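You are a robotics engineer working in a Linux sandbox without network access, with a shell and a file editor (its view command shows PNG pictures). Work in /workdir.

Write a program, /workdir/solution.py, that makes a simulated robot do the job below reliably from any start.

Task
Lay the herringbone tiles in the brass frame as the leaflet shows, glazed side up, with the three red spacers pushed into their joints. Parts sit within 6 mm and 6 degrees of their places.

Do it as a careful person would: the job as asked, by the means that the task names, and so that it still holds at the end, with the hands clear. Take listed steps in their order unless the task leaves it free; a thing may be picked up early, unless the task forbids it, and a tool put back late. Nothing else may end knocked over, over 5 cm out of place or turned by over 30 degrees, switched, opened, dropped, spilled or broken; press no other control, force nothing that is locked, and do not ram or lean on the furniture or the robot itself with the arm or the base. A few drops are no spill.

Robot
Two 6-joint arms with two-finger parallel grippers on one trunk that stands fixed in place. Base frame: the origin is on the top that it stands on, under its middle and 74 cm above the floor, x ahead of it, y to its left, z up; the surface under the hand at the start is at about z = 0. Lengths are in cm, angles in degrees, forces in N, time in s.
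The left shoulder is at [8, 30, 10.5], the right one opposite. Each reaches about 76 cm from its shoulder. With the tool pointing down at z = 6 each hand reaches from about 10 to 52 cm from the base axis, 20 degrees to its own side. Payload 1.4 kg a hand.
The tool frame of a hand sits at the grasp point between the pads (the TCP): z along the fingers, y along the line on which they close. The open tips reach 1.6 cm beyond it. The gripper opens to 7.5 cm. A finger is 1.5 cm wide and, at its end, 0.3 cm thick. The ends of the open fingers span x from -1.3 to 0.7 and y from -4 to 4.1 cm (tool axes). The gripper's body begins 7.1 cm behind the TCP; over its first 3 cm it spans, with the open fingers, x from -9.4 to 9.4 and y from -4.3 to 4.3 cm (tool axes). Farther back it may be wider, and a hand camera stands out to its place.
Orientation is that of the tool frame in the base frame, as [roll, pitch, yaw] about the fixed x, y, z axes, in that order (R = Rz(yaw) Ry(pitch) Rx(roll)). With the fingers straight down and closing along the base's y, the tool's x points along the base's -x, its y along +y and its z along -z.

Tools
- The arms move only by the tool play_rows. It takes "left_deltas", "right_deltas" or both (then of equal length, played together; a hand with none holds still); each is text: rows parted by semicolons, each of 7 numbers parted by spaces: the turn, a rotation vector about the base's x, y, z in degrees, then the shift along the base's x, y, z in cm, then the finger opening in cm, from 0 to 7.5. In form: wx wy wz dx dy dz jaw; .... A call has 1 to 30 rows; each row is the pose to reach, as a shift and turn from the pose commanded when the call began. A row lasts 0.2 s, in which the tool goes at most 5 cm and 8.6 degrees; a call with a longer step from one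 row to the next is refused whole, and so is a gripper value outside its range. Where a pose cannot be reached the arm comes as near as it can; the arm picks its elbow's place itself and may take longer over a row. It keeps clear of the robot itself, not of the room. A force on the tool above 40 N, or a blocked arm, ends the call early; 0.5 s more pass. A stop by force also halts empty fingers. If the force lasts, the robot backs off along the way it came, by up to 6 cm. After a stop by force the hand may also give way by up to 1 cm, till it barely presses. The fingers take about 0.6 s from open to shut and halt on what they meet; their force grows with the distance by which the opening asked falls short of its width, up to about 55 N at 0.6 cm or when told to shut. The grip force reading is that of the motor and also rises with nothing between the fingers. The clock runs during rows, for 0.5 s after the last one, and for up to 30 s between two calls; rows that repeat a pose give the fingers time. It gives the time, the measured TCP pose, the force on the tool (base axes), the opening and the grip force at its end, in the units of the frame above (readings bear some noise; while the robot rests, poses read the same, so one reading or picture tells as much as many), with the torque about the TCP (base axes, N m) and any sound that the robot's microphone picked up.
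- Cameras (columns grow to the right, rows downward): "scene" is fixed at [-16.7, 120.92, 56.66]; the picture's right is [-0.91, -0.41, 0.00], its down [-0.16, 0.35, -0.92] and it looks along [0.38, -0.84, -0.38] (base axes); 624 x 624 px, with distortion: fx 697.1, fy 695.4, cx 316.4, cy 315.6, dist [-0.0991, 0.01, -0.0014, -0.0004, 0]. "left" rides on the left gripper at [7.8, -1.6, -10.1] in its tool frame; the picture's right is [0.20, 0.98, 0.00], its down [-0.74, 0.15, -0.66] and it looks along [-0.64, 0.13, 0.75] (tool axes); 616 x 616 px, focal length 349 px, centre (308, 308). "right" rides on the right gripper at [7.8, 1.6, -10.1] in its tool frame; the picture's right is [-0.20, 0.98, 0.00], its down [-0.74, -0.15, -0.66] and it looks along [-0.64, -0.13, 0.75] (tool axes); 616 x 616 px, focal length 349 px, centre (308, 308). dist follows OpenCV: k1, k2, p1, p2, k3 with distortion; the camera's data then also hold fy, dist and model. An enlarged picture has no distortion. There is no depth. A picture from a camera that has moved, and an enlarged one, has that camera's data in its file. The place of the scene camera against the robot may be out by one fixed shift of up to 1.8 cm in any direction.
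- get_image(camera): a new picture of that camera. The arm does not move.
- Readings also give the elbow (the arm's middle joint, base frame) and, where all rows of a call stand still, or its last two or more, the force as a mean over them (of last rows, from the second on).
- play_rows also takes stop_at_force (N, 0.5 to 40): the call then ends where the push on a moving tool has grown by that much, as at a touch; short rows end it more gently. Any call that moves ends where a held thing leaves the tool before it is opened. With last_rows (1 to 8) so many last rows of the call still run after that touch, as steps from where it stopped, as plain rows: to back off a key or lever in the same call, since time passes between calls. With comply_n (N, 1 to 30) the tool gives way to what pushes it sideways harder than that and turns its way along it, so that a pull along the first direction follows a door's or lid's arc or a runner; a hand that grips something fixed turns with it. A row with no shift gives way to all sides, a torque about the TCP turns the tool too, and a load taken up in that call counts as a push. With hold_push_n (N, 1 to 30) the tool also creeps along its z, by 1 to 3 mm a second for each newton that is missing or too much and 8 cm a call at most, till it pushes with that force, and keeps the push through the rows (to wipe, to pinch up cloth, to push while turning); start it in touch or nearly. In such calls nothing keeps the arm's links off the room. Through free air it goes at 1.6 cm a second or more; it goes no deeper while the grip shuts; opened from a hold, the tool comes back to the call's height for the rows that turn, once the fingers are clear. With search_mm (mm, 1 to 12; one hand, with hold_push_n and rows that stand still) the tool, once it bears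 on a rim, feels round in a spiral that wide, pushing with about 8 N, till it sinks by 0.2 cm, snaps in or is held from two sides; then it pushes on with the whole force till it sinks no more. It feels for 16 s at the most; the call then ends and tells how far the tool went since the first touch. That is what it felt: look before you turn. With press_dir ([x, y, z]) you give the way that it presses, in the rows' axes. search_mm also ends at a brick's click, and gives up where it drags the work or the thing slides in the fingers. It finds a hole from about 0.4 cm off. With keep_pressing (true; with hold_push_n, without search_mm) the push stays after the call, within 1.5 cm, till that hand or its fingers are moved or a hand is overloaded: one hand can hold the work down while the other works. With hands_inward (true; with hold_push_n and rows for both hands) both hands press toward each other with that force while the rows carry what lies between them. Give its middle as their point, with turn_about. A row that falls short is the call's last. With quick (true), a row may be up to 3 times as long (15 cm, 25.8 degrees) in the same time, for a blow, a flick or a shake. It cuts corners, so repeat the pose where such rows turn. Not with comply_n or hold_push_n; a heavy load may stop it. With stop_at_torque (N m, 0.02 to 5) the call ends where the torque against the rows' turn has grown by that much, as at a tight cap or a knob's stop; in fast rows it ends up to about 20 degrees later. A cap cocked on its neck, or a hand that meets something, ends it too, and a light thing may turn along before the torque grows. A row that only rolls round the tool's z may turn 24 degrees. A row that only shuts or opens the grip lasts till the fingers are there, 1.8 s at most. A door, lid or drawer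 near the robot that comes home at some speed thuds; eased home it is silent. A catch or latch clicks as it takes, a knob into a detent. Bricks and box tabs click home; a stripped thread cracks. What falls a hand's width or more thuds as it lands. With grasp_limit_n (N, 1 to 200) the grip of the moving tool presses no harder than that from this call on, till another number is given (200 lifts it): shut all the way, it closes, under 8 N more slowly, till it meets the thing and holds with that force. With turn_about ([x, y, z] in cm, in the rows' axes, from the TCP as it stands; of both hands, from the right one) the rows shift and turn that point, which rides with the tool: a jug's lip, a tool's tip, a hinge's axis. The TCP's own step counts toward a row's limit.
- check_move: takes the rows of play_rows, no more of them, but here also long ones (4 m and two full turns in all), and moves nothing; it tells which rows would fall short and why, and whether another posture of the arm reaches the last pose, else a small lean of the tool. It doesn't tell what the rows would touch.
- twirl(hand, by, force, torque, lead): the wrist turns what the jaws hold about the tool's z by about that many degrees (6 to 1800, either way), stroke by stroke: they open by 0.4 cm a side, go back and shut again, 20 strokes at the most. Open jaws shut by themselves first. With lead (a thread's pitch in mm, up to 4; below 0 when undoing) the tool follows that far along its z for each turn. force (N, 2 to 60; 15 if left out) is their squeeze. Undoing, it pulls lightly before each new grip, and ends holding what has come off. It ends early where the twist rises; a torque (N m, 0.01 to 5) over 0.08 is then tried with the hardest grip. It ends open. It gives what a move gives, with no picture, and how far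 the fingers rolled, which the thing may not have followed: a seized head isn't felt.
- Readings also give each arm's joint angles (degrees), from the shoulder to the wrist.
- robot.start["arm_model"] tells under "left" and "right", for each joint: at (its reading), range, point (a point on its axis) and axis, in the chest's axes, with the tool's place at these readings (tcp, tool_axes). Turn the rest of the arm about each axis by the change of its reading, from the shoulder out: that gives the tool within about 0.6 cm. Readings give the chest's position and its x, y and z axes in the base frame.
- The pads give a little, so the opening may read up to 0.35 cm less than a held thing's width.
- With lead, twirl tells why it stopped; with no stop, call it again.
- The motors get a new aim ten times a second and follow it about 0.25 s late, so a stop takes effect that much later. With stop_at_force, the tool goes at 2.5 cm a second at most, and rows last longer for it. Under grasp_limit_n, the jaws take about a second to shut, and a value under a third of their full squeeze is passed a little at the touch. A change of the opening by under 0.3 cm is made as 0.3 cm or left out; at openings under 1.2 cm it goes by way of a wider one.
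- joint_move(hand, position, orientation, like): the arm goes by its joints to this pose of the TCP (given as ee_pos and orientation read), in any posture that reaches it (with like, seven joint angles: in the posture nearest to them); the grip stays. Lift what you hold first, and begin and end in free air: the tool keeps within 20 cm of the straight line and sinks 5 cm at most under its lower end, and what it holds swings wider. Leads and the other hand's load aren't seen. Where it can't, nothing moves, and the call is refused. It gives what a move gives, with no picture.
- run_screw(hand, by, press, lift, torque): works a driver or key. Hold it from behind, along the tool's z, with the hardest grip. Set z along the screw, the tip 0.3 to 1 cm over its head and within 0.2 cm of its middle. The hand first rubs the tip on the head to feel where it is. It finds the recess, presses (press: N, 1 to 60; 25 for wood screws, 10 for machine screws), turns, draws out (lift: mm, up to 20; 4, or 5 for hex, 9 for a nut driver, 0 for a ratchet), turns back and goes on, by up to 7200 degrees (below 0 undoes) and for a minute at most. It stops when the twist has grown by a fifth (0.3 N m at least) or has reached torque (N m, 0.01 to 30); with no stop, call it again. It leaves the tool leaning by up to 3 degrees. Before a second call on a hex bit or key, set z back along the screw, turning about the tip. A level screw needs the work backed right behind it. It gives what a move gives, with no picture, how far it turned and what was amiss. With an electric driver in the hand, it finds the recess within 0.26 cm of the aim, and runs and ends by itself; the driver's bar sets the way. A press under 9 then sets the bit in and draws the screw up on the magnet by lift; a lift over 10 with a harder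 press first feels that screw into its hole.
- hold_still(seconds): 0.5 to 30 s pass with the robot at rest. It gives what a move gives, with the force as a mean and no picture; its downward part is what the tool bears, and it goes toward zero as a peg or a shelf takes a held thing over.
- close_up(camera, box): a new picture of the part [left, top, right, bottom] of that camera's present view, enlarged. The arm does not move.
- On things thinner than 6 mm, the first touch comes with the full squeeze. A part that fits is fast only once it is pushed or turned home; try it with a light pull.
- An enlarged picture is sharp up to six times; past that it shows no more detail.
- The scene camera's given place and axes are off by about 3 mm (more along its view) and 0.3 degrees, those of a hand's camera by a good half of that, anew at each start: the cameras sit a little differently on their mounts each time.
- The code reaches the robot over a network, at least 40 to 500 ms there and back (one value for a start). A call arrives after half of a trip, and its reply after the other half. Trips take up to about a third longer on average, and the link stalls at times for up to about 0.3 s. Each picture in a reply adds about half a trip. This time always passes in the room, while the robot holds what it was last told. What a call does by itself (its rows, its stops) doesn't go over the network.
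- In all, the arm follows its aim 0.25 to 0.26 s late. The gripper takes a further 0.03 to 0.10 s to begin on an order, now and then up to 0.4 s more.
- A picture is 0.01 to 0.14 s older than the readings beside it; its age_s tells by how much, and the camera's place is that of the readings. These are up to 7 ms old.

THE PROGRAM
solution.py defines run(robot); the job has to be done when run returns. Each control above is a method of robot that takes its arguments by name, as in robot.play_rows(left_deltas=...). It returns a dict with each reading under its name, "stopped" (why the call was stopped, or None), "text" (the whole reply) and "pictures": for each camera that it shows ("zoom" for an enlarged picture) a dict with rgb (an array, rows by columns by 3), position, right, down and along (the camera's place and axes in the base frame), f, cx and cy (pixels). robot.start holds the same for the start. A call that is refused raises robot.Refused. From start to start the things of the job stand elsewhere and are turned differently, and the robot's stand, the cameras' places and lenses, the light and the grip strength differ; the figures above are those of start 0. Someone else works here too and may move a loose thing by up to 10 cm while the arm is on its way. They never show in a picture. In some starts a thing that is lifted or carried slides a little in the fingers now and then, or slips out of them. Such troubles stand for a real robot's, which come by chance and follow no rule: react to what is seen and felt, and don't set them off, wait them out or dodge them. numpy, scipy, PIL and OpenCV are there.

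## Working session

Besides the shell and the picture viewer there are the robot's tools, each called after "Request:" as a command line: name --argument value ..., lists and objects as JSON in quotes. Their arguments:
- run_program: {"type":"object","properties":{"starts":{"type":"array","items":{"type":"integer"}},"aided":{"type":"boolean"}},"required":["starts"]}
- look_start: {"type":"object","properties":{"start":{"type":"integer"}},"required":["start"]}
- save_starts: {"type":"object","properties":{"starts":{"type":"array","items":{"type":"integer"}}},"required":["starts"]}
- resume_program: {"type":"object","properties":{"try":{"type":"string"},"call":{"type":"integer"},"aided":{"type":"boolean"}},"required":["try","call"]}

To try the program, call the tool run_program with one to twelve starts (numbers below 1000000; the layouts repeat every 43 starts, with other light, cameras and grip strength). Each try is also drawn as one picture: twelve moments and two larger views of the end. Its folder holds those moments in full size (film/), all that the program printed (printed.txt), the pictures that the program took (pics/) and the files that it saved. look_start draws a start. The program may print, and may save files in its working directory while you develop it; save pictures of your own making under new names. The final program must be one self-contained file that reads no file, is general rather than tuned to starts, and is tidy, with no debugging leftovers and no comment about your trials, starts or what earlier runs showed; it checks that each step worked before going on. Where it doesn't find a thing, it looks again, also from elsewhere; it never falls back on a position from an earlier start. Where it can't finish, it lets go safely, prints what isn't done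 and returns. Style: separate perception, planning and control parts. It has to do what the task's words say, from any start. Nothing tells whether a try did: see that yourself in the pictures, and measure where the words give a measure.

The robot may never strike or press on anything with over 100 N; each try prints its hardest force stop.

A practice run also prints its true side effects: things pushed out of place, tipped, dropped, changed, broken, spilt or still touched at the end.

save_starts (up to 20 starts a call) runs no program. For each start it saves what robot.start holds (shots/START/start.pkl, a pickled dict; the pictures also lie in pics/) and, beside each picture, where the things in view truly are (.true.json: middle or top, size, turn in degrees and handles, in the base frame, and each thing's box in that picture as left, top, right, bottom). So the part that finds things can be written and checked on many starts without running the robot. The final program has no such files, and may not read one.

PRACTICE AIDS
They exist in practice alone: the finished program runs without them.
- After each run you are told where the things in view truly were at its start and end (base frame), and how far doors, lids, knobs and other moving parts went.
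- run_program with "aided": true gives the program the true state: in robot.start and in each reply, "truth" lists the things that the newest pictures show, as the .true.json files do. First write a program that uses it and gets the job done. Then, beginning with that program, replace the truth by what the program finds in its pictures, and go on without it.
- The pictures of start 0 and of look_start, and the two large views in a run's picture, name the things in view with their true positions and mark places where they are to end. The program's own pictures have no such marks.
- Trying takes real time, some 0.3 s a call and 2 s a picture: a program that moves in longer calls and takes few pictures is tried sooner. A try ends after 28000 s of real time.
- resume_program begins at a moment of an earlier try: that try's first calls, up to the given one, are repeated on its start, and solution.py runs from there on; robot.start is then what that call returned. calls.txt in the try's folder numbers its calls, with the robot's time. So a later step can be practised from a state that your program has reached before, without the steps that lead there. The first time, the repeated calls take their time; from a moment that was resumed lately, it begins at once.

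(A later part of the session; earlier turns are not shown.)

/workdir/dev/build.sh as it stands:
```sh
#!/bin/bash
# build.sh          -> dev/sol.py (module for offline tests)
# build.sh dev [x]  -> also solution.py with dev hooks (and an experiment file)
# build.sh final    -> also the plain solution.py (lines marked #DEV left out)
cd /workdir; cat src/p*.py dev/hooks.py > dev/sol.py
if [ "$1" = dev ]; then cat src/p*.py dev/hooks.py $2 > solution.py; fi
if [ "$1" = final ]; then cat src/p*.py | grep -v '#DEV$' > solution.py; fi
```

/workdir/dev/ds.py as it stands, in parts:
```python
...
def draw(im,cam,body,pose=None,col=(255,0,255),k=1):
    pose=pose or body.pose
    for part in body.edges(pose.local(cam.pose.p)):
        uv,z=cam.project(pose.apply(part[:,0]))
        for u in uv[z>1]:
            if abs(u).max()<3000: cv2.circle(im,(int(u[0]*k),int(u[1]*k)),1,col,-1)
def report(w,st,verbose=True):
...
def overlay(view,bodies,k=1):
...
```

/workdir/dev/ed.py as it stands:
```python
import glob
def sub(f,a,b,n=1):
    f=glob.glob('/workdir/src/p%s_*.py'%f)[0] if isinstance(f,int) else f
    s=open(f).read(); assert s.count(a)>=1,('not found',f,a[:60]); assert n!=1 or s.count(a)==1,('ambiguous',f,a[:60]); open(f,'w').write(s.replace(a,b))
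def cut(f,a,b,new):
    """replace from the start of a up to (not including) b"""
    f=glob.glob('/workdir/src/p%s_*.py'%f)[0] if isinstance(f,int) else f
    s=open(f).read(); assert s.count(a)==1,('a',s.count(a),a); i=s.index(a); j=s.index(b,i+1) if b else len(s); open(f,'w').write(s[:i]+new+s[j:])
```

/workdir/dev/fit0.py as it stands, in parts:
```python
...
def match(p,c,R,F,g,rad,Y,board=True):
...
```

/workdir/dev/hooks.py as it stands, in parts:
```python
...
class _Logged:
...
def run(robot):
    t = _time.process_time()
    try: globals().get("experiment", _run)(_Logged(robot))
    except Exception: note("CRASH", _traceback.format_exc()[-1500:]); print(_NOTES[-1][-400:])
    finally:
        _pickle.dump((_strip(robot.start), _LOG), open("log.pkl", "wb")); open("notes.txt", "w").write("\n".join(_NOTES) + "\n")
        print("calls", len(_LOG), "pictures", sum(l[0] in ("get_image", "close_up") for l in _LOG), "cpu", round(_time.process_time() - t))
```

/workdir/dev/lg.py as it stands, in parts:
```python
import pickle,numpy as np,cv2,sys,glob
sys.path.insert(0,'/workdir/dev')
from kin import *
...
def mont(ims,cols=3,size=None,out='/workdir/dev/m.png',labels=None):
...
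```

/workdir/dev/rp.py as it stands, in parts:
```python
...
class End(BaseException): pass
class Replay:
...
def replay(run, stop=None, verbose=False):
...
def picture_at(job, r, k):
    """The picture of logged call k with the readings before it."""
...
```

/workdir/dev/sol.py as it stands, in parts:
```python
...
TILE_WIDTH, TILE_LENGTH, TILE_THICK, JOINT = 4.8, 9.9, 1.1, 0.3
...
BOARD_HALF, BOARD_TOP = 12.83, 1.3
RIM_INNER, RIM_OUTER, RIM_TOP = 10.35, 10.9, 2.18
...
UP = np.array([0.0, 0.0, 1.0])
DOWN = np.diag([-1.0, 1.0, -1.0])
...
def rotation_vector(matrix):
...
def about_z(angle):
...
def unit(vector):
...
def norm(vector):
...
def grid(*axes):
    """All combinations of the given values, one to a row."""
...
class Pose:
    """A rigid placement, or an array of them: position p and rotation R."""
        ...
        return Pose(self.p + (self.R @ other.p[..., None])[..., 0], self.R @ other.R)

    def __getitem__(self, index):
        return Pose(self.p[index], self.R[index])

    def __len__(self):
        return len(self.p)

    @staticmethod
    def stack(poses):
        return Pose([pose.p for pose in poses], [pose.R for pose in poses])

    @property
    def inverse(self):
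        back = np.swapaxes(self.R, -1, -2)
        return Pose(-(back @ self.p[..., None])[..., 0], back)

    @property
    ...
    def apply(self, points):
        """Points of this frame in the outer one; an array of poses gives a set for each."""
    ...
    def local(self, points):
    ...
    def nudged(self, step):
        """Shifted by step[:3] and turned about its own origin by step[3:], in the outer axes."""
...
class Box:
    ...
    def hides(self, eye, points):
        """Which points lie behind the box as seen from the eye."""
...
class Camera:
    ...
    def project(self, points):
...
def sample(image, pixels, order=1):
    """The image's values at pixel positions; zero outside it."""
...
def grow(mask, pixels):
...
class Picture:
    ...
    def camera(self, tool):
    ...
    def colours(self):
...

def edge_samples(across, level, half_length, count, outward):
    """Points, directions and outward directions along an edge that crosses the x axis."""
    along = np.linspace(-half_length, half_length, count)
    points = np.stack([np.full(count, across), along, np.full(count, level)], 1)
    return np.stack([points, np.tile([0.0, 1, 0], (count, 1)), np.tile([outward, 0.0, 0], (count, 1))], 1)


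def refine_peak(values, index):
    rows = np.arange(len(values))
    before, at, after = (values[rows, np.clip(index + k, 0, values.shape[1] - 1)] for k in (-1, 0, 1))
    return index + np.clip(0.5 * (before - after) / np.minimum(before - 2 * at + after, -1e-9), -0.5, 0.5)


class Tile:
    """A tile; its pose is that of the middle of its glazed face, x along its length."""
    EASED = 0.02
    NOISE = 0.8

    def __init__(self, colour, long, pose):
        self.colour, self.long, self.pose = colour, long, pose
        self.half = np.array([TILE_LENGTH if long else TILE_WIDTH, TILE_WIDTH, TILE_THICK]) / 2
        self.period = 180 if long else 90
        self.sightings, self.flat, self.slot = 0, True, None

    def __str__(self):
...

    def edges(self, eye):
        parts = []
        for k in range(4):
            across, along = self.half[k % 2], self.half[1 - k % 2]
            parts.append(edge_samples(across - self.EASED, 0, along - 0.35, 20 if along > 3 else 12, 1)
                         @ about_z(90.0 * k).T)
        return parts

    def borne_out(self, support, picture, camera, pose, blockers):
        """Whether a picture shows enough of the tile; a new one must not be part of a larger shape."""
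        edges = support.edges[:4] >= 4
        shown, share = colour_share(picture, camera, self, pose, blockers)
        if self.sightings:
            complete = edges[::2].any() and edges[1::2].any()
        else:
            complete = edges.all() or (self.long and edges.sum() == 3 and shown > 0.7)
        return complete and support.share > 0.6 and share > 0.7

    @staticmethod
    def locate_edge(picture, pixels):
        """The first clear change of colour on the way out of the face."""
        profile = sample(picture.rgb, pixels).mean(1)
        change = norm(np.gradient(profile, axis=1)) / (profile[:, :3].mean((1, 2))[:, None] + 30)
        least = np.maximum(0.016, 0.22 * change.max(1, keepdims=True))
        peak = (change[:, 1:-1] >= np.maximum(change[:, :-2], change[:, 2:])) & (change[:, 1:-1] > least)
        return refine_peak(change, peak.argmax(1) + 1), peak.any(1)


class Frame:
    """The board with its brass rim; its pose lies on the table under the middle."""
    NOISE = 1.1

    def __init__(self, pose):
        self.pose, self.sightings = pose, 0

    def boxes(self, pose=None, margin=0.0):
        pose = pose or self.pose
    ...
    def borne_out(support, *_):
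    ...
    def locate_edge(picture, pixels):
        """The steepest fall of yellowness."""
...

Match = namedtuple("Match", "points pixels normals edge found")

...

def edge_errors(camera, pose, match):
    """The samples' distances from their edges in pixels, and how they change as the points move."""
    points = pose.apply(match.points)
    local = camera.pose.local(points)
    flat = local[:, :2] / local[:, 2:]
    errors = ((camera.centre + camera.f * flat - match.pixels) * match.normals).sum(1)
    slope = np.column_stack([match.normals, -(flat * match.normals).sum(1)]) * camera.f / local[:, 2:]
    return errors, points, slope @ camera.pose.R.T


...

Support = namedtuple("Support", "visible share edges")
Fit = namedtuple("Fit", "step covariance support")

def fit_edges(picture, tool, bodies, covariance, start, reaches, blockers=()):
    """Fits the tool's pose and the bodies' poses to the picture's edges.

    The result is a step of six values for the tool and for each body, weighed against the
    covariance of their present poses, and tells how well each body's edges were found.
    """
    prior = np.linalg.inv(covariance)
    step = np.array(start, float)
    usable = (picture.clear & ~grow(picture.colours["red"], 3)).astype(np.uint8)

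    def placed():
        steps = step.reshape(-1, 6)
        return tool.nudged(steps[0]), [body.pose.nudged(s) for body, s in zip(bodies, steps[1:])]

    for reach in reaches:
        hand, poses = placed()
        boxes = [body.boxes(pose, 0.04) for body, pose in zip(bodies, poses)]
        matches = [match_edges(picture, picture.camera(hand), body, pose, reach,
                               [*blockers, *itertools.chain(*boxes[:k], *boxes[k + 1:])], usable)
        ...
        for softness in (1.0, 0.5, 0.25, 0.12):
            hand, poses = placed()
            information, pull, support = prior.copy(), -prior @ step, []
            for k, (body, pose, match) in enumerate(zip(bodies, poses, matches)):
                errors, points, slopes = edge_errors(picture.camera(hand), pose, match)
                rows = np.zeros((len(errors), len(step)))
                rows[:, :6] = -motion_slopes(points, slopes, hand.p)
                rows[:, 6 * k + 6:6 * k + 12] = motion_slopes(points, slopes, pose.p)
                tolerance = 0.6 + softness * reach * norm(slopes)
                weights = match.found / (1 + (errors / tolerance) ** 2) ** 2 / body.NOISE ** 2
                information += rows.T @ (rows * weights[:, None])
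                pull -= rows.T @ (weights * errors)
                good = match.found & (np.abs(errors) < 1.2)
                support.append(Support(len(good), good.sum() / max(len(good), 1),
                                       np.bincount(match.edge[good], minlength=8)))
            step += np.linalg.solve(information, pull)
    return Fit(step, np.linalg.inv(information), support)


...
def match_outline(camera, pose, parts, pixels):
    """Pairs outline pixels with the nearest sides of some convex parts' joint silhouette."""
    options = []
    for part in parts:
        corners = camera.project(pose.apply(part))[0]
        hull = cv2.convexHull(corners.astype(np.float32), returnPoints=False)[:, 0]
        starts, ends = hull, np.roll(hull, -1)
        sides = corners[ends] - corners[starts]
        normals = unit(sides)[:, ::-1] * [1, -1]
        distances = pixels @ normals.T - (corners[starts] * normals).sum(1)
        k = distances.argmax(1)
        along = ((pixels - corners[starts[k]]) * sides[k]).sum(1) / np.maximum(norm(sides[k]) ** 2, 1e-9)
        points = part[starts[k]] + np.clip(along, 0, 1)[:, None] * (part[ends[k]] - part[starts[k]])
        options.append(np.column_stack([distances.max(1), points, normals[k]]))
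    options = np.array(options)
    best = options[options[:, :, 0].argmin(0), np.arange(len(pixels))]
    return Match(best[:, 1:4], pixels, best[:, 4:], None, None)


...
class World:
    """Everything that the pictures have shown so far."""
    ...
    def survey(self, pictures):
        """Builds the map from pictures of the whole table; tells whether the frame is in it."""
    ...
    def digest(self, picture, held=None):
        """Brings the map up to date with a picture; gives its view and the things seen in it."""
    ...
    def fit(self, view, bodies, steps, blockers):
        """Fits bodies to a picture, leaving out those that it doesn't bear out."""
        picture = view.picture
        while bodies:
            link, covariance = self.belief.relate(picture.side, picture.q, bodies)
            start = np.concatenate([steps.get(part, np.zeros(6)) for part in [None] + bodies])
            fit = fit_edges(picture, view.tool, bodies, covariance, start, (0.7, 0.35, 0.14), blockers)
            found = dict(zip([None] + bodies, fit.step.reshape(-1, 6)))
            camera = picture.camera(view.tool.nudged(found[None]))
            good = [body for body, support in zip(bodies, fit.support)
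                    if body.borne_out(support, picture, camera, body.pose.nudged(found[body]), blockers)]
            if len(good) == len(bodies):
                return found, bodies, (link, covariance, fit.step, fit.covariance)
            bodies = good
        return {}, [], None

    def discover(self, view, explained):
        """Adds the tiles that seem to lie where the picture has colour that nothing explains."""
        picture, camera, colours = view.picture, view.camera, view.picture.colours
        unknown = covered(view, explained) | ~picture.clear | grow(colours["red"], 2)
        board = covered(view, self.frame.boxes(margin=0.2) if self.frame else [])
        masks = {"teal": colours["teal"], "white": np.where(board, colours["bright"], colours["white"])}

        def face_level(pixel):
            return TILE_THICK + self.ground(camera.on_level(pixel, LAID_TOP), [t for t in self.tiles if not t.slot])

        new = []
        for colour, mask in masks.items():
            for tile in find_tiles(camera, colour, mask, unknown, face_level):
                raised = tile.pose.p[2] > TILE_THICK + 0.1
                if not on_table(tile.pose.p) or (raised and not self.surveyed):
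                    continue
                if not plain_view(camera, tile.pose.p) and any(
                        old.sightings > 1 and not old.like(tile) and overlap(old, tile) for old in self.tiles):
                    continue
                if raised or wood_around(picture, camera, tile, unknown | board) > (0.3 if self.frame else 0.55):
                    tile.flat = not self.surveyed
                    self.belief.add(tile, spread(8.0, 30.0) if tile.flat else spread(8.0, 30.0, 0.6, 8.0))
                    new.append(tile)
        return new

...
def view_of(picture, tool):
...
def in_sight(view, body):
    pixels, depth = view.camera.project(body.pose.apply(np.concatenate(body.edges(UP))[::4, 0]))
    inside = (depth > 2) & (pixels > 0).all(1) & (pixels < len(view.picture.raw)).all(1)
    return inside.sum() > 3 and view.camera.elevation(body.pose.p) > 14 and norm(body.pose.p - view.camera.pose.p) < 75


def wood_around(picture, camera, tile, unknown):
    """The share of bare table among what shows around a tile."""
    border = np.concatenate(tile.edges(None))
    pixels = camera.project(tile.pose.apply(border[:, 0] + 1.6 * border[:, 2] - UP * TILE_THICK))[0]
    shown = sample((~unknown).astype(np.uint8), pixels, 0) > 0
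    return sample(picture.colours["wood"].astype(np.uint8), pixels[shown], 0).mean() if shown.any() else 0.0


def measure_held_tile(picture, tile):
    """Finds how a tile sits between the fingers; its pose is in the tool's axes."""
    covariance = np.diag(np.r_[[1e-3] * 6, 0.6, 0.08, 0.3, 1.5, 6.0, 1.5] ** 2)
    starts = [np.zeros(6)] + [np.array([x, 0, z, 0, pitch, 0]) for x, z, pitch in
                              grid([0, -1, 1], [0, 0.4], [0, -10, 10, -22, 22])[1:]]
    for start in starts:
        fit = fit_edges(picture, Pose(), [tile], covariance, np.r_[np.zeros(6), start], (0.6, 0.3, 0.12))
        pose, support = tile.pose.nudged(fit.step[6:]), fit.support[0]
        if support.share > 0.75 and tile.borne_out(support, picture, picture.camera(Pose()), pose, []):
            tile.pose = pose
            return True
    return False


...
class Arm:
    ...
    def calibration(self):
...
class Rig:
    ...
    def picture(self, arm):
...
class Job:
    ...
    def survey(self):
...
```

View /workdir/dev/m.png

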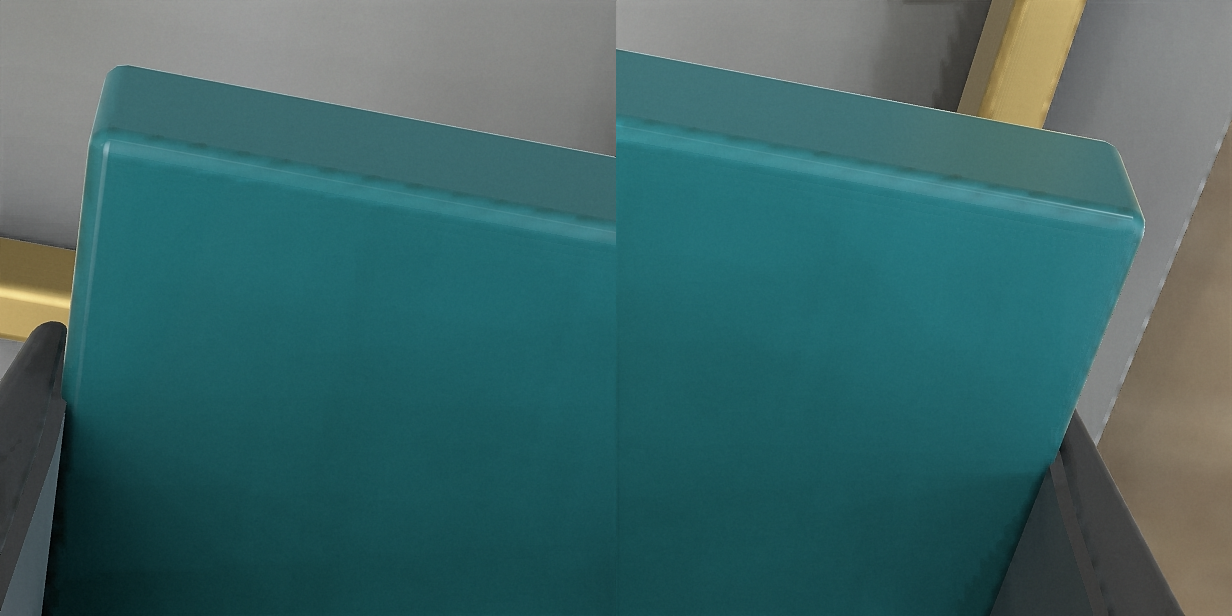

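```bash
cd /workdir/dev; cat > e.py <<'EOF'
from ed import *
cut(2,'def edge_samples(','def refine_peak','''# Samples along an edge, in a body's axes. Slack tells how far, in cm, the picture may show it
# off its place; it shows as the first change of colour that is this share of the strongest.
Edge = namedtuple("Edge", "side points along outward slack share")


def straight_edge(side, across, level, half_length, count, outward=1, slack=0.0, share=1.0):
    """An edge along one of a body's four sides."""
    turn = about_z(90.0 * side)
    points = grid([across], np.linspace(-half_length, half_length, count), [level]) @ turn.T
    return Edge(np.full(count, side), points, np.tile(turn[:, 1], (count, 1)), np.tile(outward * turn[:, 0], (count, 1)),
                np.full(count, slack), np.full(count, share))


def joined(edges):
    return Edge(*map(np.concatenate, zip(*edges)))


''')
sub(2,'    EASED = 0.02\n','    ROUNDING = 0.13\n')
cut(2,'''    def edges(self, eye):
        parts = []
        for k in range(4):
            across, along''','    def borne_out(self, support','''    def edges(self, eye=UP, fine=False):
        """The borders of the face or, for a fine fit, the tile's outline as seen from the eye."""
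        edges, radius = [], self.ROUNDING
        for side in range(4):
            across, along = self.half[side % 2] - radius, self.half[1 - side % 2] - 0.35
            count, out = 20 if along > 3 else 12, eye @ about_z(90.0 * side)[:, 0] - across
            if not fine or out > 0:
                edges.append(straight_edge(side, across + 0.7 * radius, -0.3 * radius, along, count, 1, 0.06, 0.22))
            if fine and not 0 < out < 0.28 * eye[2]:
                level = radius - TILE_THICK if out > 0 else -radius
                x, z = radius * unit(np.array([eye[2] - level, -out]))
                edges.append(straight_edge(side, across + x, level + z, along, count))
        return joined(edges)

''')
cut(2,'''    def locate_edge(picture, pixels):
        """The first clear''','class Frame','''    def locate_edge(picture, pixels, share):
        """The first clear change of colour on the way outwards."""
        profile = sample(picture.rgb, pixels).mean(1)
        change = norm(np.gradient(profile, axis=1)) / (profile[:, :3].mean((1, 2))[:, None] + 30)
        inner = change[:, 1:-1]
        least = np.maximum(0.016, share * inner.max(1))[:, None]
        peak = (inner >= np.maximum(change[:, :-2], change[:, 2:])) & (inner >= least)
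        return refine_peak(change, peak.argmax(1) + 1), peak.any(1)


''')
cut(2,'''    def edges(self, eye):
        """The outline of each brass''','    @staticmethod\n    def borne_out(support, *_)','''    def edges(self, eye=UP, fine=False):
        """The outline of each brass bar as seen from the eye."""
        edges = []
        for side in range(4):
            out = eye @ about_z(90.0 * side)[:, 0]
            edges += [straight_edge(side, RIM_INNER, BOARD_TOP if out < RIM_INNER else RIM_TOP, 9.6, 32, -1),
                      straight_edge(side, RIM_OUTER, RIM_TOP if out < RIM_OUTER else BOARD_TOP, 10.0, 32)]
        return joined(edges)

''')
sub(2,'''    def locate_edge(picture, pixels):
        """The steepest''','''    def locate_edge(picture, pixels, _):
        """The steepest''')
cut(2,'Match = namedtuple','def edge_errors','''Match = namedtuple("Match", "points pixels normals side slack found", defaults=[None] * 3)


def match_edges(picture, camera, body, pose, reach, blockers, usable):
    """Pairs the visible samples of a body's edges with edges of the picture within reach (cm)."""
    edge = body.edges(pose.local(camera.pose.p), reach < 0.2)
    pixels, depth = camera.project(pose.apply(edge.points))
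    tangent = unit(camera.project(pose.apply(edge.points + 0.01 * edge.along))[0] - pixels)
    normals = tangent[:, ::-1] * [1, -1]
    scale = ((camera.project(pose.apply(edge.points + 0.01 * edge.outward))[0] - pixels) * normals).sum(1) / 0.01
    normals *= np.sign(scale)[:, None]
    span = np.clip(np.abs(scale) * reach, 0, 40) + 2.0
    visible = (depth > 2) & (np.abs(scale) > 1.5)
    for offset in (-1.0, 0.0, 1.0):
        visible &= sample(usable, pixels + offset * normals * np.minimum(span, 3.5)[:, None], 0) > 0
    for box in blockers:
        visible &= ~box.hides(camera.pose.p, pose.apply(edge.points + 0.06 * UP))
    edge = Edge(*(values[visible] for values in edge))
    pixels, normals, tangent, span = (values[visible] for values in (pixels, normals, tangent, span))
    if not visible.any():
        return Match(edge.points, pixels, normals, edge.side, edge.slack, np.zeros(0, bool))
    limit = np.ceil(span.max())
    offsets = np.clip(np.arange(-limit, limit + 0.1, 0.5), -span[:, None], span[:, None])
    probes = (pixels[:, None, None] + offsets[:, None, :, None] * normals[:, None, None]
              + np.array([-1.5, 0, 1.5])[:, None, None] * tangent[:, None, None])
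    probes = np.clip(probes, 0.6, np.array(picture.raw.shape[1::-1]) - 0.6)
    index, found = body.locate_edge(picture, probes, edge.share)
    offset = 0.5 * index - limit
    pixels = pixels + offset[:, None] * normals
    found &= (np.abs(offset) < span - 0.4) & (sample(usable, pixels, 0) > 0)
    return Match(edge.points, pixels, normals, edge.side, edge.slack, found)


''')
sub(2,'''                tolerance = 0.6 + softness * reach * norm(slopes)
                weights = match.found / (1 + (errors / tolerance) ** 2) ** 2 / body.NOISE ** 2
''','''                slack = match.slack * norm(slopes)
                tolerance = 0.6 + slack + softness * reach * norm(slopes)
                weights = match.found / (1 + (errors / tolerance) ** 2) ** 2 / (body.NOISE ** 2 + 4 * slack ** 2)
''')
sub(2,'''                good = match.found & (np.abs(errors) < 1.2)
                support.append(Support(len(good), good.sum() / max(len(good), 1),
                                       np.bincount(match.edge[good], minlength=8)))''','''                good = match.found & (np.abs(errors) < 1.2 + slack)
                support.append(Support(len(good), good.sum() / max(len(good), 1),
                                       np.bincount(match.side[good], minlength=4)))''')
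sub(2,'Support = namedtuple("Support", "visible share edges")','Support = namedtuple("Support", "visible share sides")')
sub(2,'        edges = support.edges[:4] >= 4\n','        edges = support.sides >= 4\n')
sub(2,'def fit_edges(picture, tool, bodies, covariance, start, reaches, blockers=()):','def fit_edges(picture, tool, bodies, covariance, start, reaches, usable, blockers=()):')
sub(2,'''    usable = (picture.clear & ~grow(picture.colours["red"], 3)).astype(np.uint8)

''','''    usable = (usable & ~grow(picture.colours["red"], 3)).astype(np.uint8)

''')
sub(3,'best[:, 4:], None, None)','best[:, 4:])')
sub(5,'(0.7, 0.35, 0.14), blockers)','(0.7, 0.35, 0.14), picture.clear, blockers)')
sub(5,'np.concatenate(body.edges(UP))[::4, 0]','body.edges().points[::4]')
sub(5,'''    border = np.concatenate(tile.edges(None))
    pixels = camera.project(tile.pose.apply(border[:, 0] + 1.6 * border[:, 2] - UP * TILE_THICK))[0]''','''    border = tile.edges()
    pixels = camera.project(tile.pose.apply(border.points + 1.6 * border.outward - UP * TILE_THICK))[0]''')
sub(5,'np.r_[np.zeros(6), start], (0.6, 0.3, 0.12))','np.r_[np.zeros(6), start], (0.6, 0.3, 0.16, 0.1), True)')
sub('/workdir/dev/ds.py','''    for part in body.edges(pose.local(cam.pose.p)):
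        uv,z=cam.project(pose.apply(part[:,0]))''','''    for part in [body.edges(pose.local(cam.pose.p),True)]:
        uv,z=cam.project(pose.apply(part.points))''')
EOF
python e.py; ./build.sh; cat > t7.py <<'EOF'
from rp import *
import ds
ims=[]
for st in (4,8):
    r=Replay((9,st)); k=len(r.log)-1
    job,r=replay((9,st),stop=k)
    arm=next(a for a in job.rig.arms.values() if a.held); tile=arm.held
    pic=picture_at(job,r,k)
    print(tile.pose.p, rotation_vector(tile.pose.R@DOWN), pic.gap)
    covariance = np.diag(np.r_[[1e-3] * 6, 0.6, 0.08, 0.3, 1.5, 6.0, 1.5] ** 2)
    fit = fit_edges(pic, Pose(), [tile], covariance, np.zeros(12), (0.6, 0.3, 0.16,.1),True)
    print(fit.step[6:], fit.support, np.sqrt(np.diag(fit.covariance))[6:])
    pose=tile.pose.nudged(fit.step[6:])
    im=ds.overlay(view_of(pic,Pose()),[tile],4); ds.draw(im,pic.camera(Pose()),tile,pose,(0,255,0),4)
    ims.append(im[750:1400,950:1600])
    ds.report(job.world,st)
mont(ims,2)
EOF
python t7.py
```

```text
Traceback (most recent call last):
  File "/workdir/dev/t7.py", line 6, in <module>
    job,r=replay((9,st),stop=k)
          ~~~~~~^^^^^^^^^^^^^^^
  File "/workdir/dev/rp.py", line 34, in replay
    try: job.run()
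         ~~~~~~~^^
  File "/workdir/dev/sol.py", line 2193, in run
    tile = min(tiles, key=lambda t: norm(t.pose.p - self.slot_pose(slot).p))
  File "/workdir/dev/sol.py", line 2193, in <lambda>
    tile = min(tiles, key=lambda t: norm(t.pose.p - self.slot_pose(slot).p))
                                                    ~~~~~~~~~~~~~~^^^^^^
  File "/workdir/dev/sol.py", line 2149, in slot_pose
    return self.world.frame.pose @ cell_pose(slot.row, slot.column, LAID_TOP, slot.yaw)
           ^^^^^^^^^^^^^^^^^^^^^
AttributeError: 'NoneType' object has no attribute 'pose'
```

View /workdir/dev/m.png

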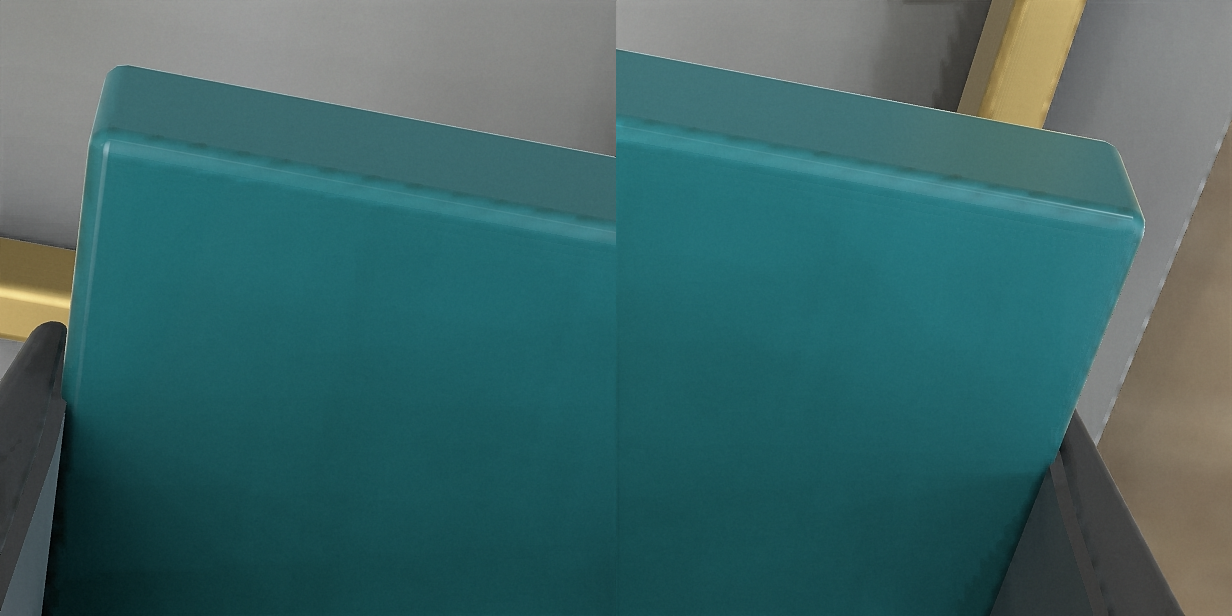

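```bash
cd /workdir/dev; cat t1.py; cat > t8.py <<'EOF'
from ds import *
import sol
P=survey((8,7)); w=World()
old=sol.fit_edges
def fe(*a):
    f=old(*a); print([(str(b)[:8],s.visible,round(float(s.share),2),s.sides) for b,s in zip(a[2],f.support)]); return f
sol.fit_edges=fe
ims=[]
for p in P[:3]:
    v,seen=w.digest(p); print('--',len(seen)); ims.append(overlay(v,seen,2))
mont(ims[:1],1)
EOF
python t8.py
```

```text
from ds import *
import time
for st in (7,15,36,41,28,10):
    P=survey((8,st)); w=World(); t=time.time()
    print(w.survey(P),len(w.fixtures),w.frame.pose.p,w.frame.pose.yaw.round(1),w.frame.sightings)
    report(w,st); report_sp(w,st); print('  t',round(time.time()-t,1),[w.belief.calibration[s].values[:9].round(1) for s in SIGN])
-- 0
[('long tea', 66, 0.92, array([18, 20, 12, 11])), ('long tea', 84, 1.0, array([12, 40, 12, 20])), ('square w', 50, 0.92, array([21, 11,  3, 11]))]
[('long tea', 65, 0.94, array([18, 20, 12, 11])), ('long tea', 84, 1.0, array([12, 40, 12, 20]))]
-- 2
[('long tea', 86, 0.7, array([16, 21, 12, 11])), ('long tea', 84, 1.0, array([12, 40, 12, 20]))]
[('long tea', 86, 0.71, array([17, 21, 12, 11])), ('long tea', 84, 1.0, array([12, 40, 12, 20])), ('square t', 48, 0.79, array([ 1, 13, 19,  5])), ('square w', 72, 0.75, array([17, 14, 12, 11])), ('long whi', 84, 0.9, array([22, 36,  0, 18])), ('square w', 71, 0.87, array([24, 18, 11,  9]))]
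[('long tea', 86, 0.71, array([17, 21, 12, 11])), ('long tea', 84, 1.0, array([12, 40, 12, 20])), ('square w', 72, 0.75, array([17, 14, 12, 11])), ('long whi', 84, 0.9, array([22, 36,  0, 18])), ('square w', 71, 0.87, array([24, 18, 11,  9]))]
-- 5
```

```bash
cd /workdir/dev; cat > t8.py <<'EOF'
from rp import *
import ds,sol
old=World.digest
def dg(self,p,held=None):
    v,seen=old(self,p,held); print(p.side,len(seen),self.belief.calibration[p.side].values[:9].round(1)); return v,seen
World.digest=dg
o2=sol.find_large_thing
def fl(*a):
    r=o2(*a); print('large',r[0].p,r[1]); return r
sol.find_large_thing=fl
try: job,r=replay((9,4),stop=43)
except Exception as e: print(e)
EOF
python t8.py | head -30
```

```text
left 2 [-0.1 -1.2 -1.  -2.8 -4.2  0.1 -0.8 -0.5  0. ]
left 0 [-0.1 -1.2 -1.  -2.8 -4.2  0.1 -0.8 -0.5  0. ]
left 0 [-0.1 -1.2 -1.  -2.8 -4.2  0.1 -0.8 -0.5  0. ]
left 1 [-0.3 -1.5  1.7 -2.3 -4.4 -7.5 -4.   1.3  0.5]
left 1 [-0.2 -1.   1.7 -2.6 -3.6 -4.7 -4.5  1.4  0.7]
left 0 [-0.2 -1.   1.7 -2.6 -3.6 -4.7 -4.5  1.4  0.7]
left 3 [ 0.   0.9  1.1 -1.4 -2.9 -4.  -5.1  0.7  0.3]
left 3 [ 0.1  0.4  0.3 -0.4 -2.7 -2.6 -4.   1.4  0.7]
left 6 [-0.5  1.4 -0.3  1.1 -2.8 -2.8 -4.   0.8  1. ]
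left 5 [-0.9  1.8  0.   1.6 -3.3 -3.1 -4.4  0.4  0.3]
right 0 [0. 0. 0. 0. 0. 0. 0. 0. 0.]
right 4 [-0.1  0.1 -0.1  1.8 -0.7  1.1  0.1 -0.1  0. ]
right 5 [ 0.7  0.   0.1  1.7 -0.7  2.1 -0.   0.   0. ]
right 4 [ 0.4 -0.5  0.3  1.3 -0.8  3.   0.   0.2  0. ]
right 1 [ 0.2 -0.8  0.3  1.3 -1.   2.6  0.6  0.1  0. ]
right 2 [ 0.1 -0.8 -0.2  1.3 -1.   2.6  0.7  0.4  0.7]
right 0 [ 0.1 -0.8 -0.2  1.3 -1.   2.6  0.7  0.4  0.7]
right 0 [ 0.1 -0.8 -0.2  1.3 -1.   2.6  0.7  0.4  0.7]
right 0 [ 0.1 -0.8 -0.2  1.3 -1.   2.6  0.7  0.4  0.7]
right 0 [ 0.1 -0.8 -0.2  1.3 -1.   2.6  0.7  0.4  0.7]
large [29.  19.8  0. ] 0.34735373
'NoneType' object has no attribute 'pose'
```

```bash
cd /workdir/dev; cat > t8.py <<'EOF'
from rp import *
import ds,sol
old=World.digest; ims=[]
def dg(self,p,held=None):
    v,seen=old(self,p,held); ims.append(ds.overlay(v,self.tiles)); print([(str(t),t.pose.p.round(1),t.sightings,t in seen) for t in self.tiles])
    if len(ims)==4: raise End()
    return v,seen
World.digest=dg
job,r=replay((9,4),stop=43)
mont(ims,2)
EOF
python t8.py | head -30
```

```text
[('square teal tile', array([34.2, 40. ,  1.1]), 1, True), ('long white tile', array([59.4, 27.1,  1.1]), 1, True)]
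[('square teal tile', array([34.2, 40. ,  1.1]), 1, False), ('long white tile', array([59.4, 27.1,  1.1]), 1, False)]
[('square teal tile', array([34.2, 40. ,  1.1]), 1, False), ('long white tile', array([59.4, 27.1,  1.1]), 1, False)]
[('square teal tile', array([33.4, 41. ,  1.1]), 1, False), ('long white tile', array([56.8, 24.8,  1.1]), 1, False), ('long white tile', array([ 2.9, 11.7,  1.1]), 1, True)]
replay:  at call 42
```

View /workdir/dev/m.png

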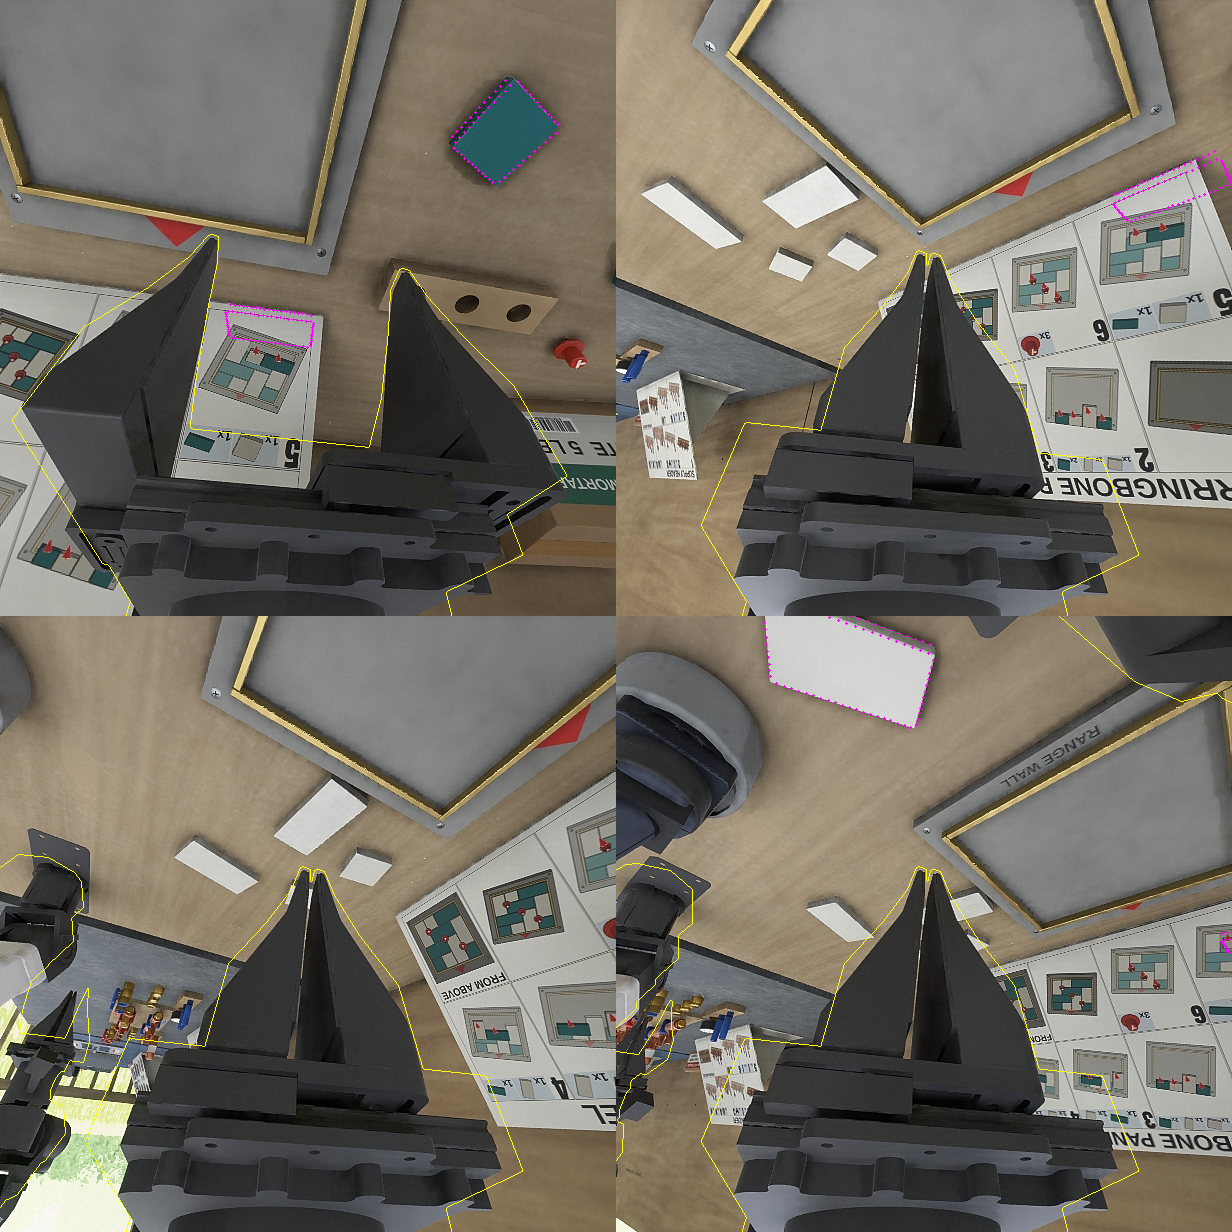

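```bash
cd /workdir/dev; cat > e.py <<'EOF'
from ed import *
sub(5,'(0.3 if self.frame else 0.55)','(0.3 if self.frame else 0.75)')
EOF
python e.py; ./build.sh; python t7.py
```

```text
replay: end at call 53
[ 0.1  -0.05  1.28] [ 0.49 -1.01  0.15] 4.7
[-0.08  0.11 -0.56 -0.26 -0.59 -0.43] [Support(visible=60, share=np.float64(0.9666666666666667), sides=array([12, 11, 24, 11]))] [0.02 0.01 0.04 0.62 0.57 0.29]
4 wL(14) d=-0.7,0.2 y=-0 | wL(18) d=-0.7,0.2 y=0 | ws(10) d=-0.7,0.3 y=-0 | ws(11) d=-0.6,0.3 y=-0 | wL(10) d=-0.7,0.2 y=0 | tL(4) d=-0.8,0.3 y=0 | tL(9) d=-0.8,0.3 y=-0 | ts(8) d=-0.8,0.3 y=0 | tL(6) d=-0.9,0.2 y=0 | MISSED square teal tile [30.9, 41.9, 0.6]
replay: end at call 53
[-0.11  0.08  1.13] [ -5.46   5.95 -90.35] 4.71
[ 0.07 -0.03 -0.53 -1.02 -4.17 -0.28] [Support(visible=60, share=np.float64(0.7333333333333333), sides=array([ 8, 13, 11, 12]))] [0.02 0.01 0.04 0.68 0.51 0.35]
8 tL(18) d=-0.4,0.3 y=0 | tL(17) d=-0.5,0.2 y=0 | ts(14) d=-0.4,0.2 y=-0 | ws(15) d=-0.5,-0.0 y=-0 | ws(14) d=-0.6,-0.0 y=0 | wL(11) d=-0.6,-0.0 y=0 | tL(17) d=-0.5,0.2 y=0 | wL(14) d=-0.6,0.0 y=-0 | wL(16) d=-0.6,-0.0 y=-0 | MISSED square teal tile [42.6, 27.2, 0.6]
```

View /workdir/dev/m.png

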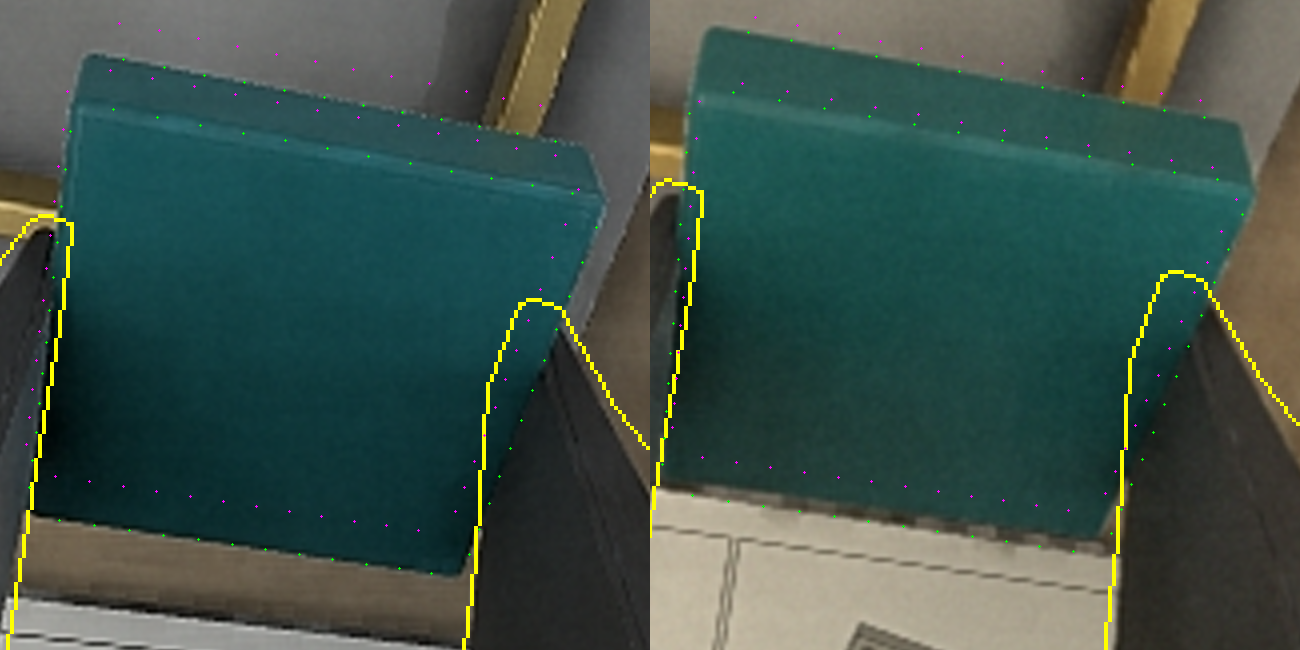

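```bash
cd /workdir/dev; cat > e.py <<'EOF'
from ed import *
cut(2,'''        change = norm(np.gradient(profile, axis=1)) / (profile''','class Frame','''        change = norm(np.gradient(np.log(profile + 12) @ [[2.5, 0, 0], [-2.5, -1.5, 1], [0, 1.5, 0]], axis=1))
        inner = change[:, 1:-1]
        least = np.maximum(0.017, share * inner.max(1))[:, None]
        peak = (inner >= np.maximum(change[:, :-2], change[:, 2:])) & (inner >= least)
        slope = norm(np.gradient(profile, axis=1))
        near = np.abs(np.arange(change.shape[1]) - 1 - peak.argmax(1)[:, None]) <= 2
        return refine_peak(slope, (slope * near).argmax(1)), peak.any(1)


''')
sub(2,'edges.append(straight_edge(side, across + x, level + z, along, count))','edges.append(straight_edge(side, across + x, level + z, along, count, 1, 0.0, 0.55))')
sub(2,'along, count, 1, 0.06, 0.22))','along, count, 1, 0.06, 0.25))')
EOF
python e.py; ./build.sh; python t7.py; python t1.py
```

```text
replay: end at call 53
[ 0.08 -0.06  1.3 ] [ 0.47 -1.04  0.24] 4.7
[-0.06  0.11 -0.58 -0.3  -0.66 -0.57] [Support(visible=60, share=np.float64(1.0), sides=array([12, 12, 24, 12]))] [0.02 0.01 0.04 0.62 0.56 0.29]
4 wL(14) d=-0.6,0.2 y=-0 | wL(18) d=-0.7,0.2 y=0 | ws(10) d=-0.7,0.3 y=-0 | ws(11) d=-0.6,0.2 y=-0 | wL(10) d=-0.7,0.1 y=0 | tL(4) d=-0.8,0.3 y=0 | tL(9) d=-0.8,0.3 y=-0 | ts(8) d=-0.8,0.3 y=1 | tL(6) d=-0.9,0.2 y=0 | MISSED square teal tile [30.9, 41.9, 0.6]
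replay: end at call 53
[-0.12  0.08  1.15] [ -5.47   5.94 -90.34] 4.71
[ 0.05 -0.03 -0.46 -0.33 -0.75  0.11] [Support(visible=60, share=np.float64(0.8833333333333333), sides=array([12, 18, 11, 12]))] [0.02 0.01 0.03 0.56 0.42 0.26]
8 tL(18) d=-0.4,0.3 y=0 | tL(17) d=-0.5,0.2 y=0 | ts(14) d=-0.4,0.2 y=0 | ws(15) d=-0.5,-0.0 y=-0 | ws(14) d=-0.5,-0.0 y=0 | wL(12) d=-0.6,-0.0 y=0 | tL(17) d=-0.5,0.2 y=0 | wL(14) d=-0.6,0.0 y=-0 | wL(16) d=-0.5,-0.0 y=-0 | MISSED square teal tile [42.6, 27.2, 0.6]
True 4 [ 35.23 -24.94  -0.01] 0.5 25
7 tL(15) d=-0.1,0.2 y=0 | tL(14) d=-0.1,0.2 y=0 | wL(16) d=0.4,0.1 y=0 | ws(13) d=0.4,0.1 y=1 | ws(13) d=0.4,-0.1 y=1 | wL(10) d=0.5,-0.0 y=0 | tL(12) d=-0.2,0.1 y=0 | ts(10) d=-0.3,0.1 y=1 | ts(7) d=0.1,0.5 y=1 | wL(2) d=0.4,-0.3 y=0
   spacers 3 (16) d=[-0.2 -0.1  0.1] | (14) d=[-0.4  0.1  0.1] | (7) d=[-0.2  0.3 -0. ]
  t 20.3 [array([-0.3, -0.1, -0.1,  0.4,  1.3,  9.2, -0.2,  0.5,  2.1]), array([ 0.7,  0.4, -0.4, -0.4, -0.3,  0.3, -0.7, -0.1,  0.5])]
True 4 [19.26  0.24 -0.01] 1.5 20
15 ws(17) d=-0.4,0.4 y=2 | ws(11) d=0.0,0.4 y=1 | wL(12) d=-0.4,0.0 y=1 | wL(15) d=0.3,0.3 y=2 | ts(11) d=-1.3,0.3 y=1 | tL(14) d=-1.6,0.4 y=1 | ts(10) d=-1.9,0.4 y=1 | MISSED long teal tile [1.0, 11.8, 0.6] | MISSED long teal tile [-4.5, 21.5, 0.6] | MISSED long white tile [-0.6, -16.2, 0.6]
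   spacers 3 (13) d=[-1.9  1.   0.1] | (16) d=[-0.9  0.1  0.1] | (12) d=[-1.   0.1  0.1]
  t 20.3 [array([-1.8,  0.1, -0.2,  2.9, -1.5, -0.3, -0.6,  1.3,  2.2]), array([ 1.5,  0.4, -0.4, -0.7, -0.6, -1. , -0.6,  0.5,  1.7])]
True 4 [35.49 25.23 -0.02] 1.0 24
36 ts(14) d=0.2,0.3 y=1 | tL(8) d=-0.1,0.7 y=1 | wL(16) d=0.8,-0.1 y=1 | EXTRA square white tile(15) [40.4  7.1  1.1] | ws(13) d=1.0,0.3 y=1 | EXTRA long white tile(18) [16.  -6.6  1.1] | wL(12) d=0.6,-0.3 y=1 | tL(11) d=0.1,0.0 y=1 | tL(8) d=-0.3,0.3 y=1 | ts(6) d=0.1,0.9 y=2
   spacers 3 (10) d=[-0.6  0.4  0.3] | (14) d=[-0.3 -0.1  0.3] | (10) d=[-0.4 -0.2  0.3]
  t 19.8 [array([-1.9,  0. , -0.6, -0.1, -2.9,  1.4, -0.3, -0.1,  1.4]), array([ 1.7,  0.3, -0.1, -4.4,  1.7, -1.8, -0.9,  1.4,  2.3])]
True 4 [33.82 24.9  -0.02] -0.1 24
41 wL(14) d=-1.3,-0.2 y=0 | wL(16) d=-1.3,-0.1 y=-0 | EXTRA square white tile(10) [40.4 -3.8  1.1] | wL(15) d=-1.3,-0.1 y=-0 | ws(9) d=-1.3,-0.2 y=-0 | tL(14) d=-1.2,-0.0 y=0 | tL(8) d=-1.2,0.0 y=-1 | ts(4) d=-1.2,0.1 y=0 | ts(7) d=-1.2,0.0 y=-0 | tL(8) d=-1.2,0.0 y=0
   spacers 2 EXTRA(12) [41.8 50.3  1.5] | (12) d=[-1.4 -0.2  0.3] | (14) d=[-1.3 -0.3  0.3]
  t 18.2 [array([ 0.1,  0.4, -0.5,  2.7, -1.2,  0.5, -1. ,  0.6,  1.6]), array([-0.7, -0.3, -0.3,  2.8, -1.4, -1.5,  0.2,  1.1,  1.9])]
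True 4 [36.42 -4.57  0.  ] 0.7 20
28 tL(16) d=1.1,0.7 y=1 | tL(13) d=0.9,0.8 y=1 | ts(12) d=1.2,1.0 y=1 | tL(12) d=1.3,0.9 y=1 | ws(16) d=1.7,0.4 y=0 | wL(11) d=1.8,0.6 y=1 | wL(10) d=1.5,0.2 y=0 | ws(18) d=1.2,0.3 y=0 | ts(10) d=0.7,0.5 y=1 | wL(6) d=1.9,0.1 y=0
   spacers 3 (12) d=[0.8 0.6 0.1] | (14) d=[0.4 0.8 0.3] | (14) d=[ 0.7 -0.3  0.6]
  t 19.5 [array([-0.6, -0.1,  0.2, -2.3,  0.3,  2.3, -0.3, -0.3,  1.5]), array([-0.3,  0.1,  0. , -4.1, -2.2,  0.4, -0.2, -0.2,  0.7])]
True 4 [34.37 15.25 -0.01] 0.9 22
10 tL(21) d=-0.9,0.4 y=1 | wL(16) d=-0.3,-0.1 y=1 | wL(14) d=-0.4,0.1 y=0 | wL(10) d=-0.5,0.3 y=2 | ws(16) d=-0.2,0.1 y=1 | ws(12) d=-0.5,-0.2 y=1 | ts(12) d=-0.7,-0.1 y=1 | tL(15) d=-1.1,0.2 y=1 | ts(9) d=-1.1,0.8 y=1 | tL(1) d=-2.2,1.5 y=3
   spacers 3 (14) d=[-1.1  0.4  0.1] | (16) d=[-1.3  0.2  0.3] | (14) d=[-1.5  0.3  0.1]
  t 18.8 [array([-1.3,  0.3,  0.2,  2.2, -0.8,  0.9, -0.6, -0.6,  2.8]), array([ 1.2, -0.1,  0.1, -0.7,  1. , -3.2, -0. ,  0.4,  2.1])]
```

View /workdir/dev/m.png

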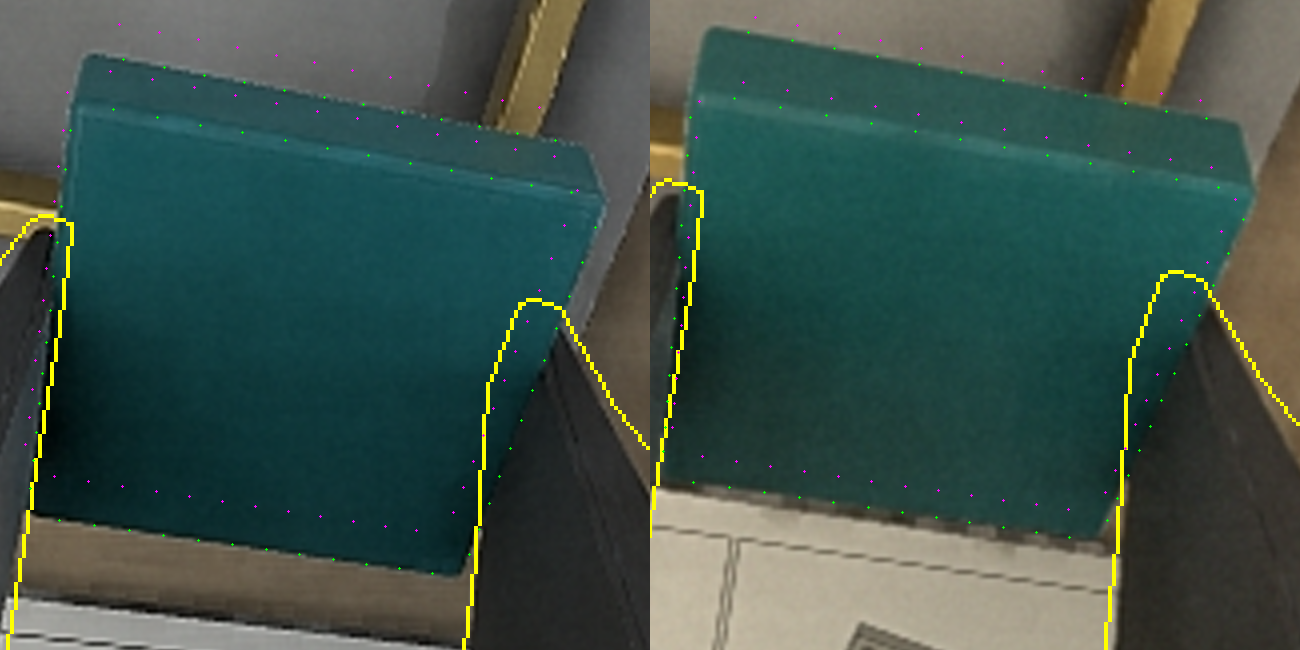

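```bash
cd /workdir/dev; python - <<'EOF'
from ed import *
sub('/workdir/dev/hooks.py','''    finally:
''','''    finally:
        if "truth" in robot.start: _Logged(robot).get_image(camera="scene")
''')
EOF
./build.sh dev; ls ../runs/009_start4
```

```text
calls.txt
film
film.png
log.pkl
notes.txt
pics
printed.txt
solution.py
```

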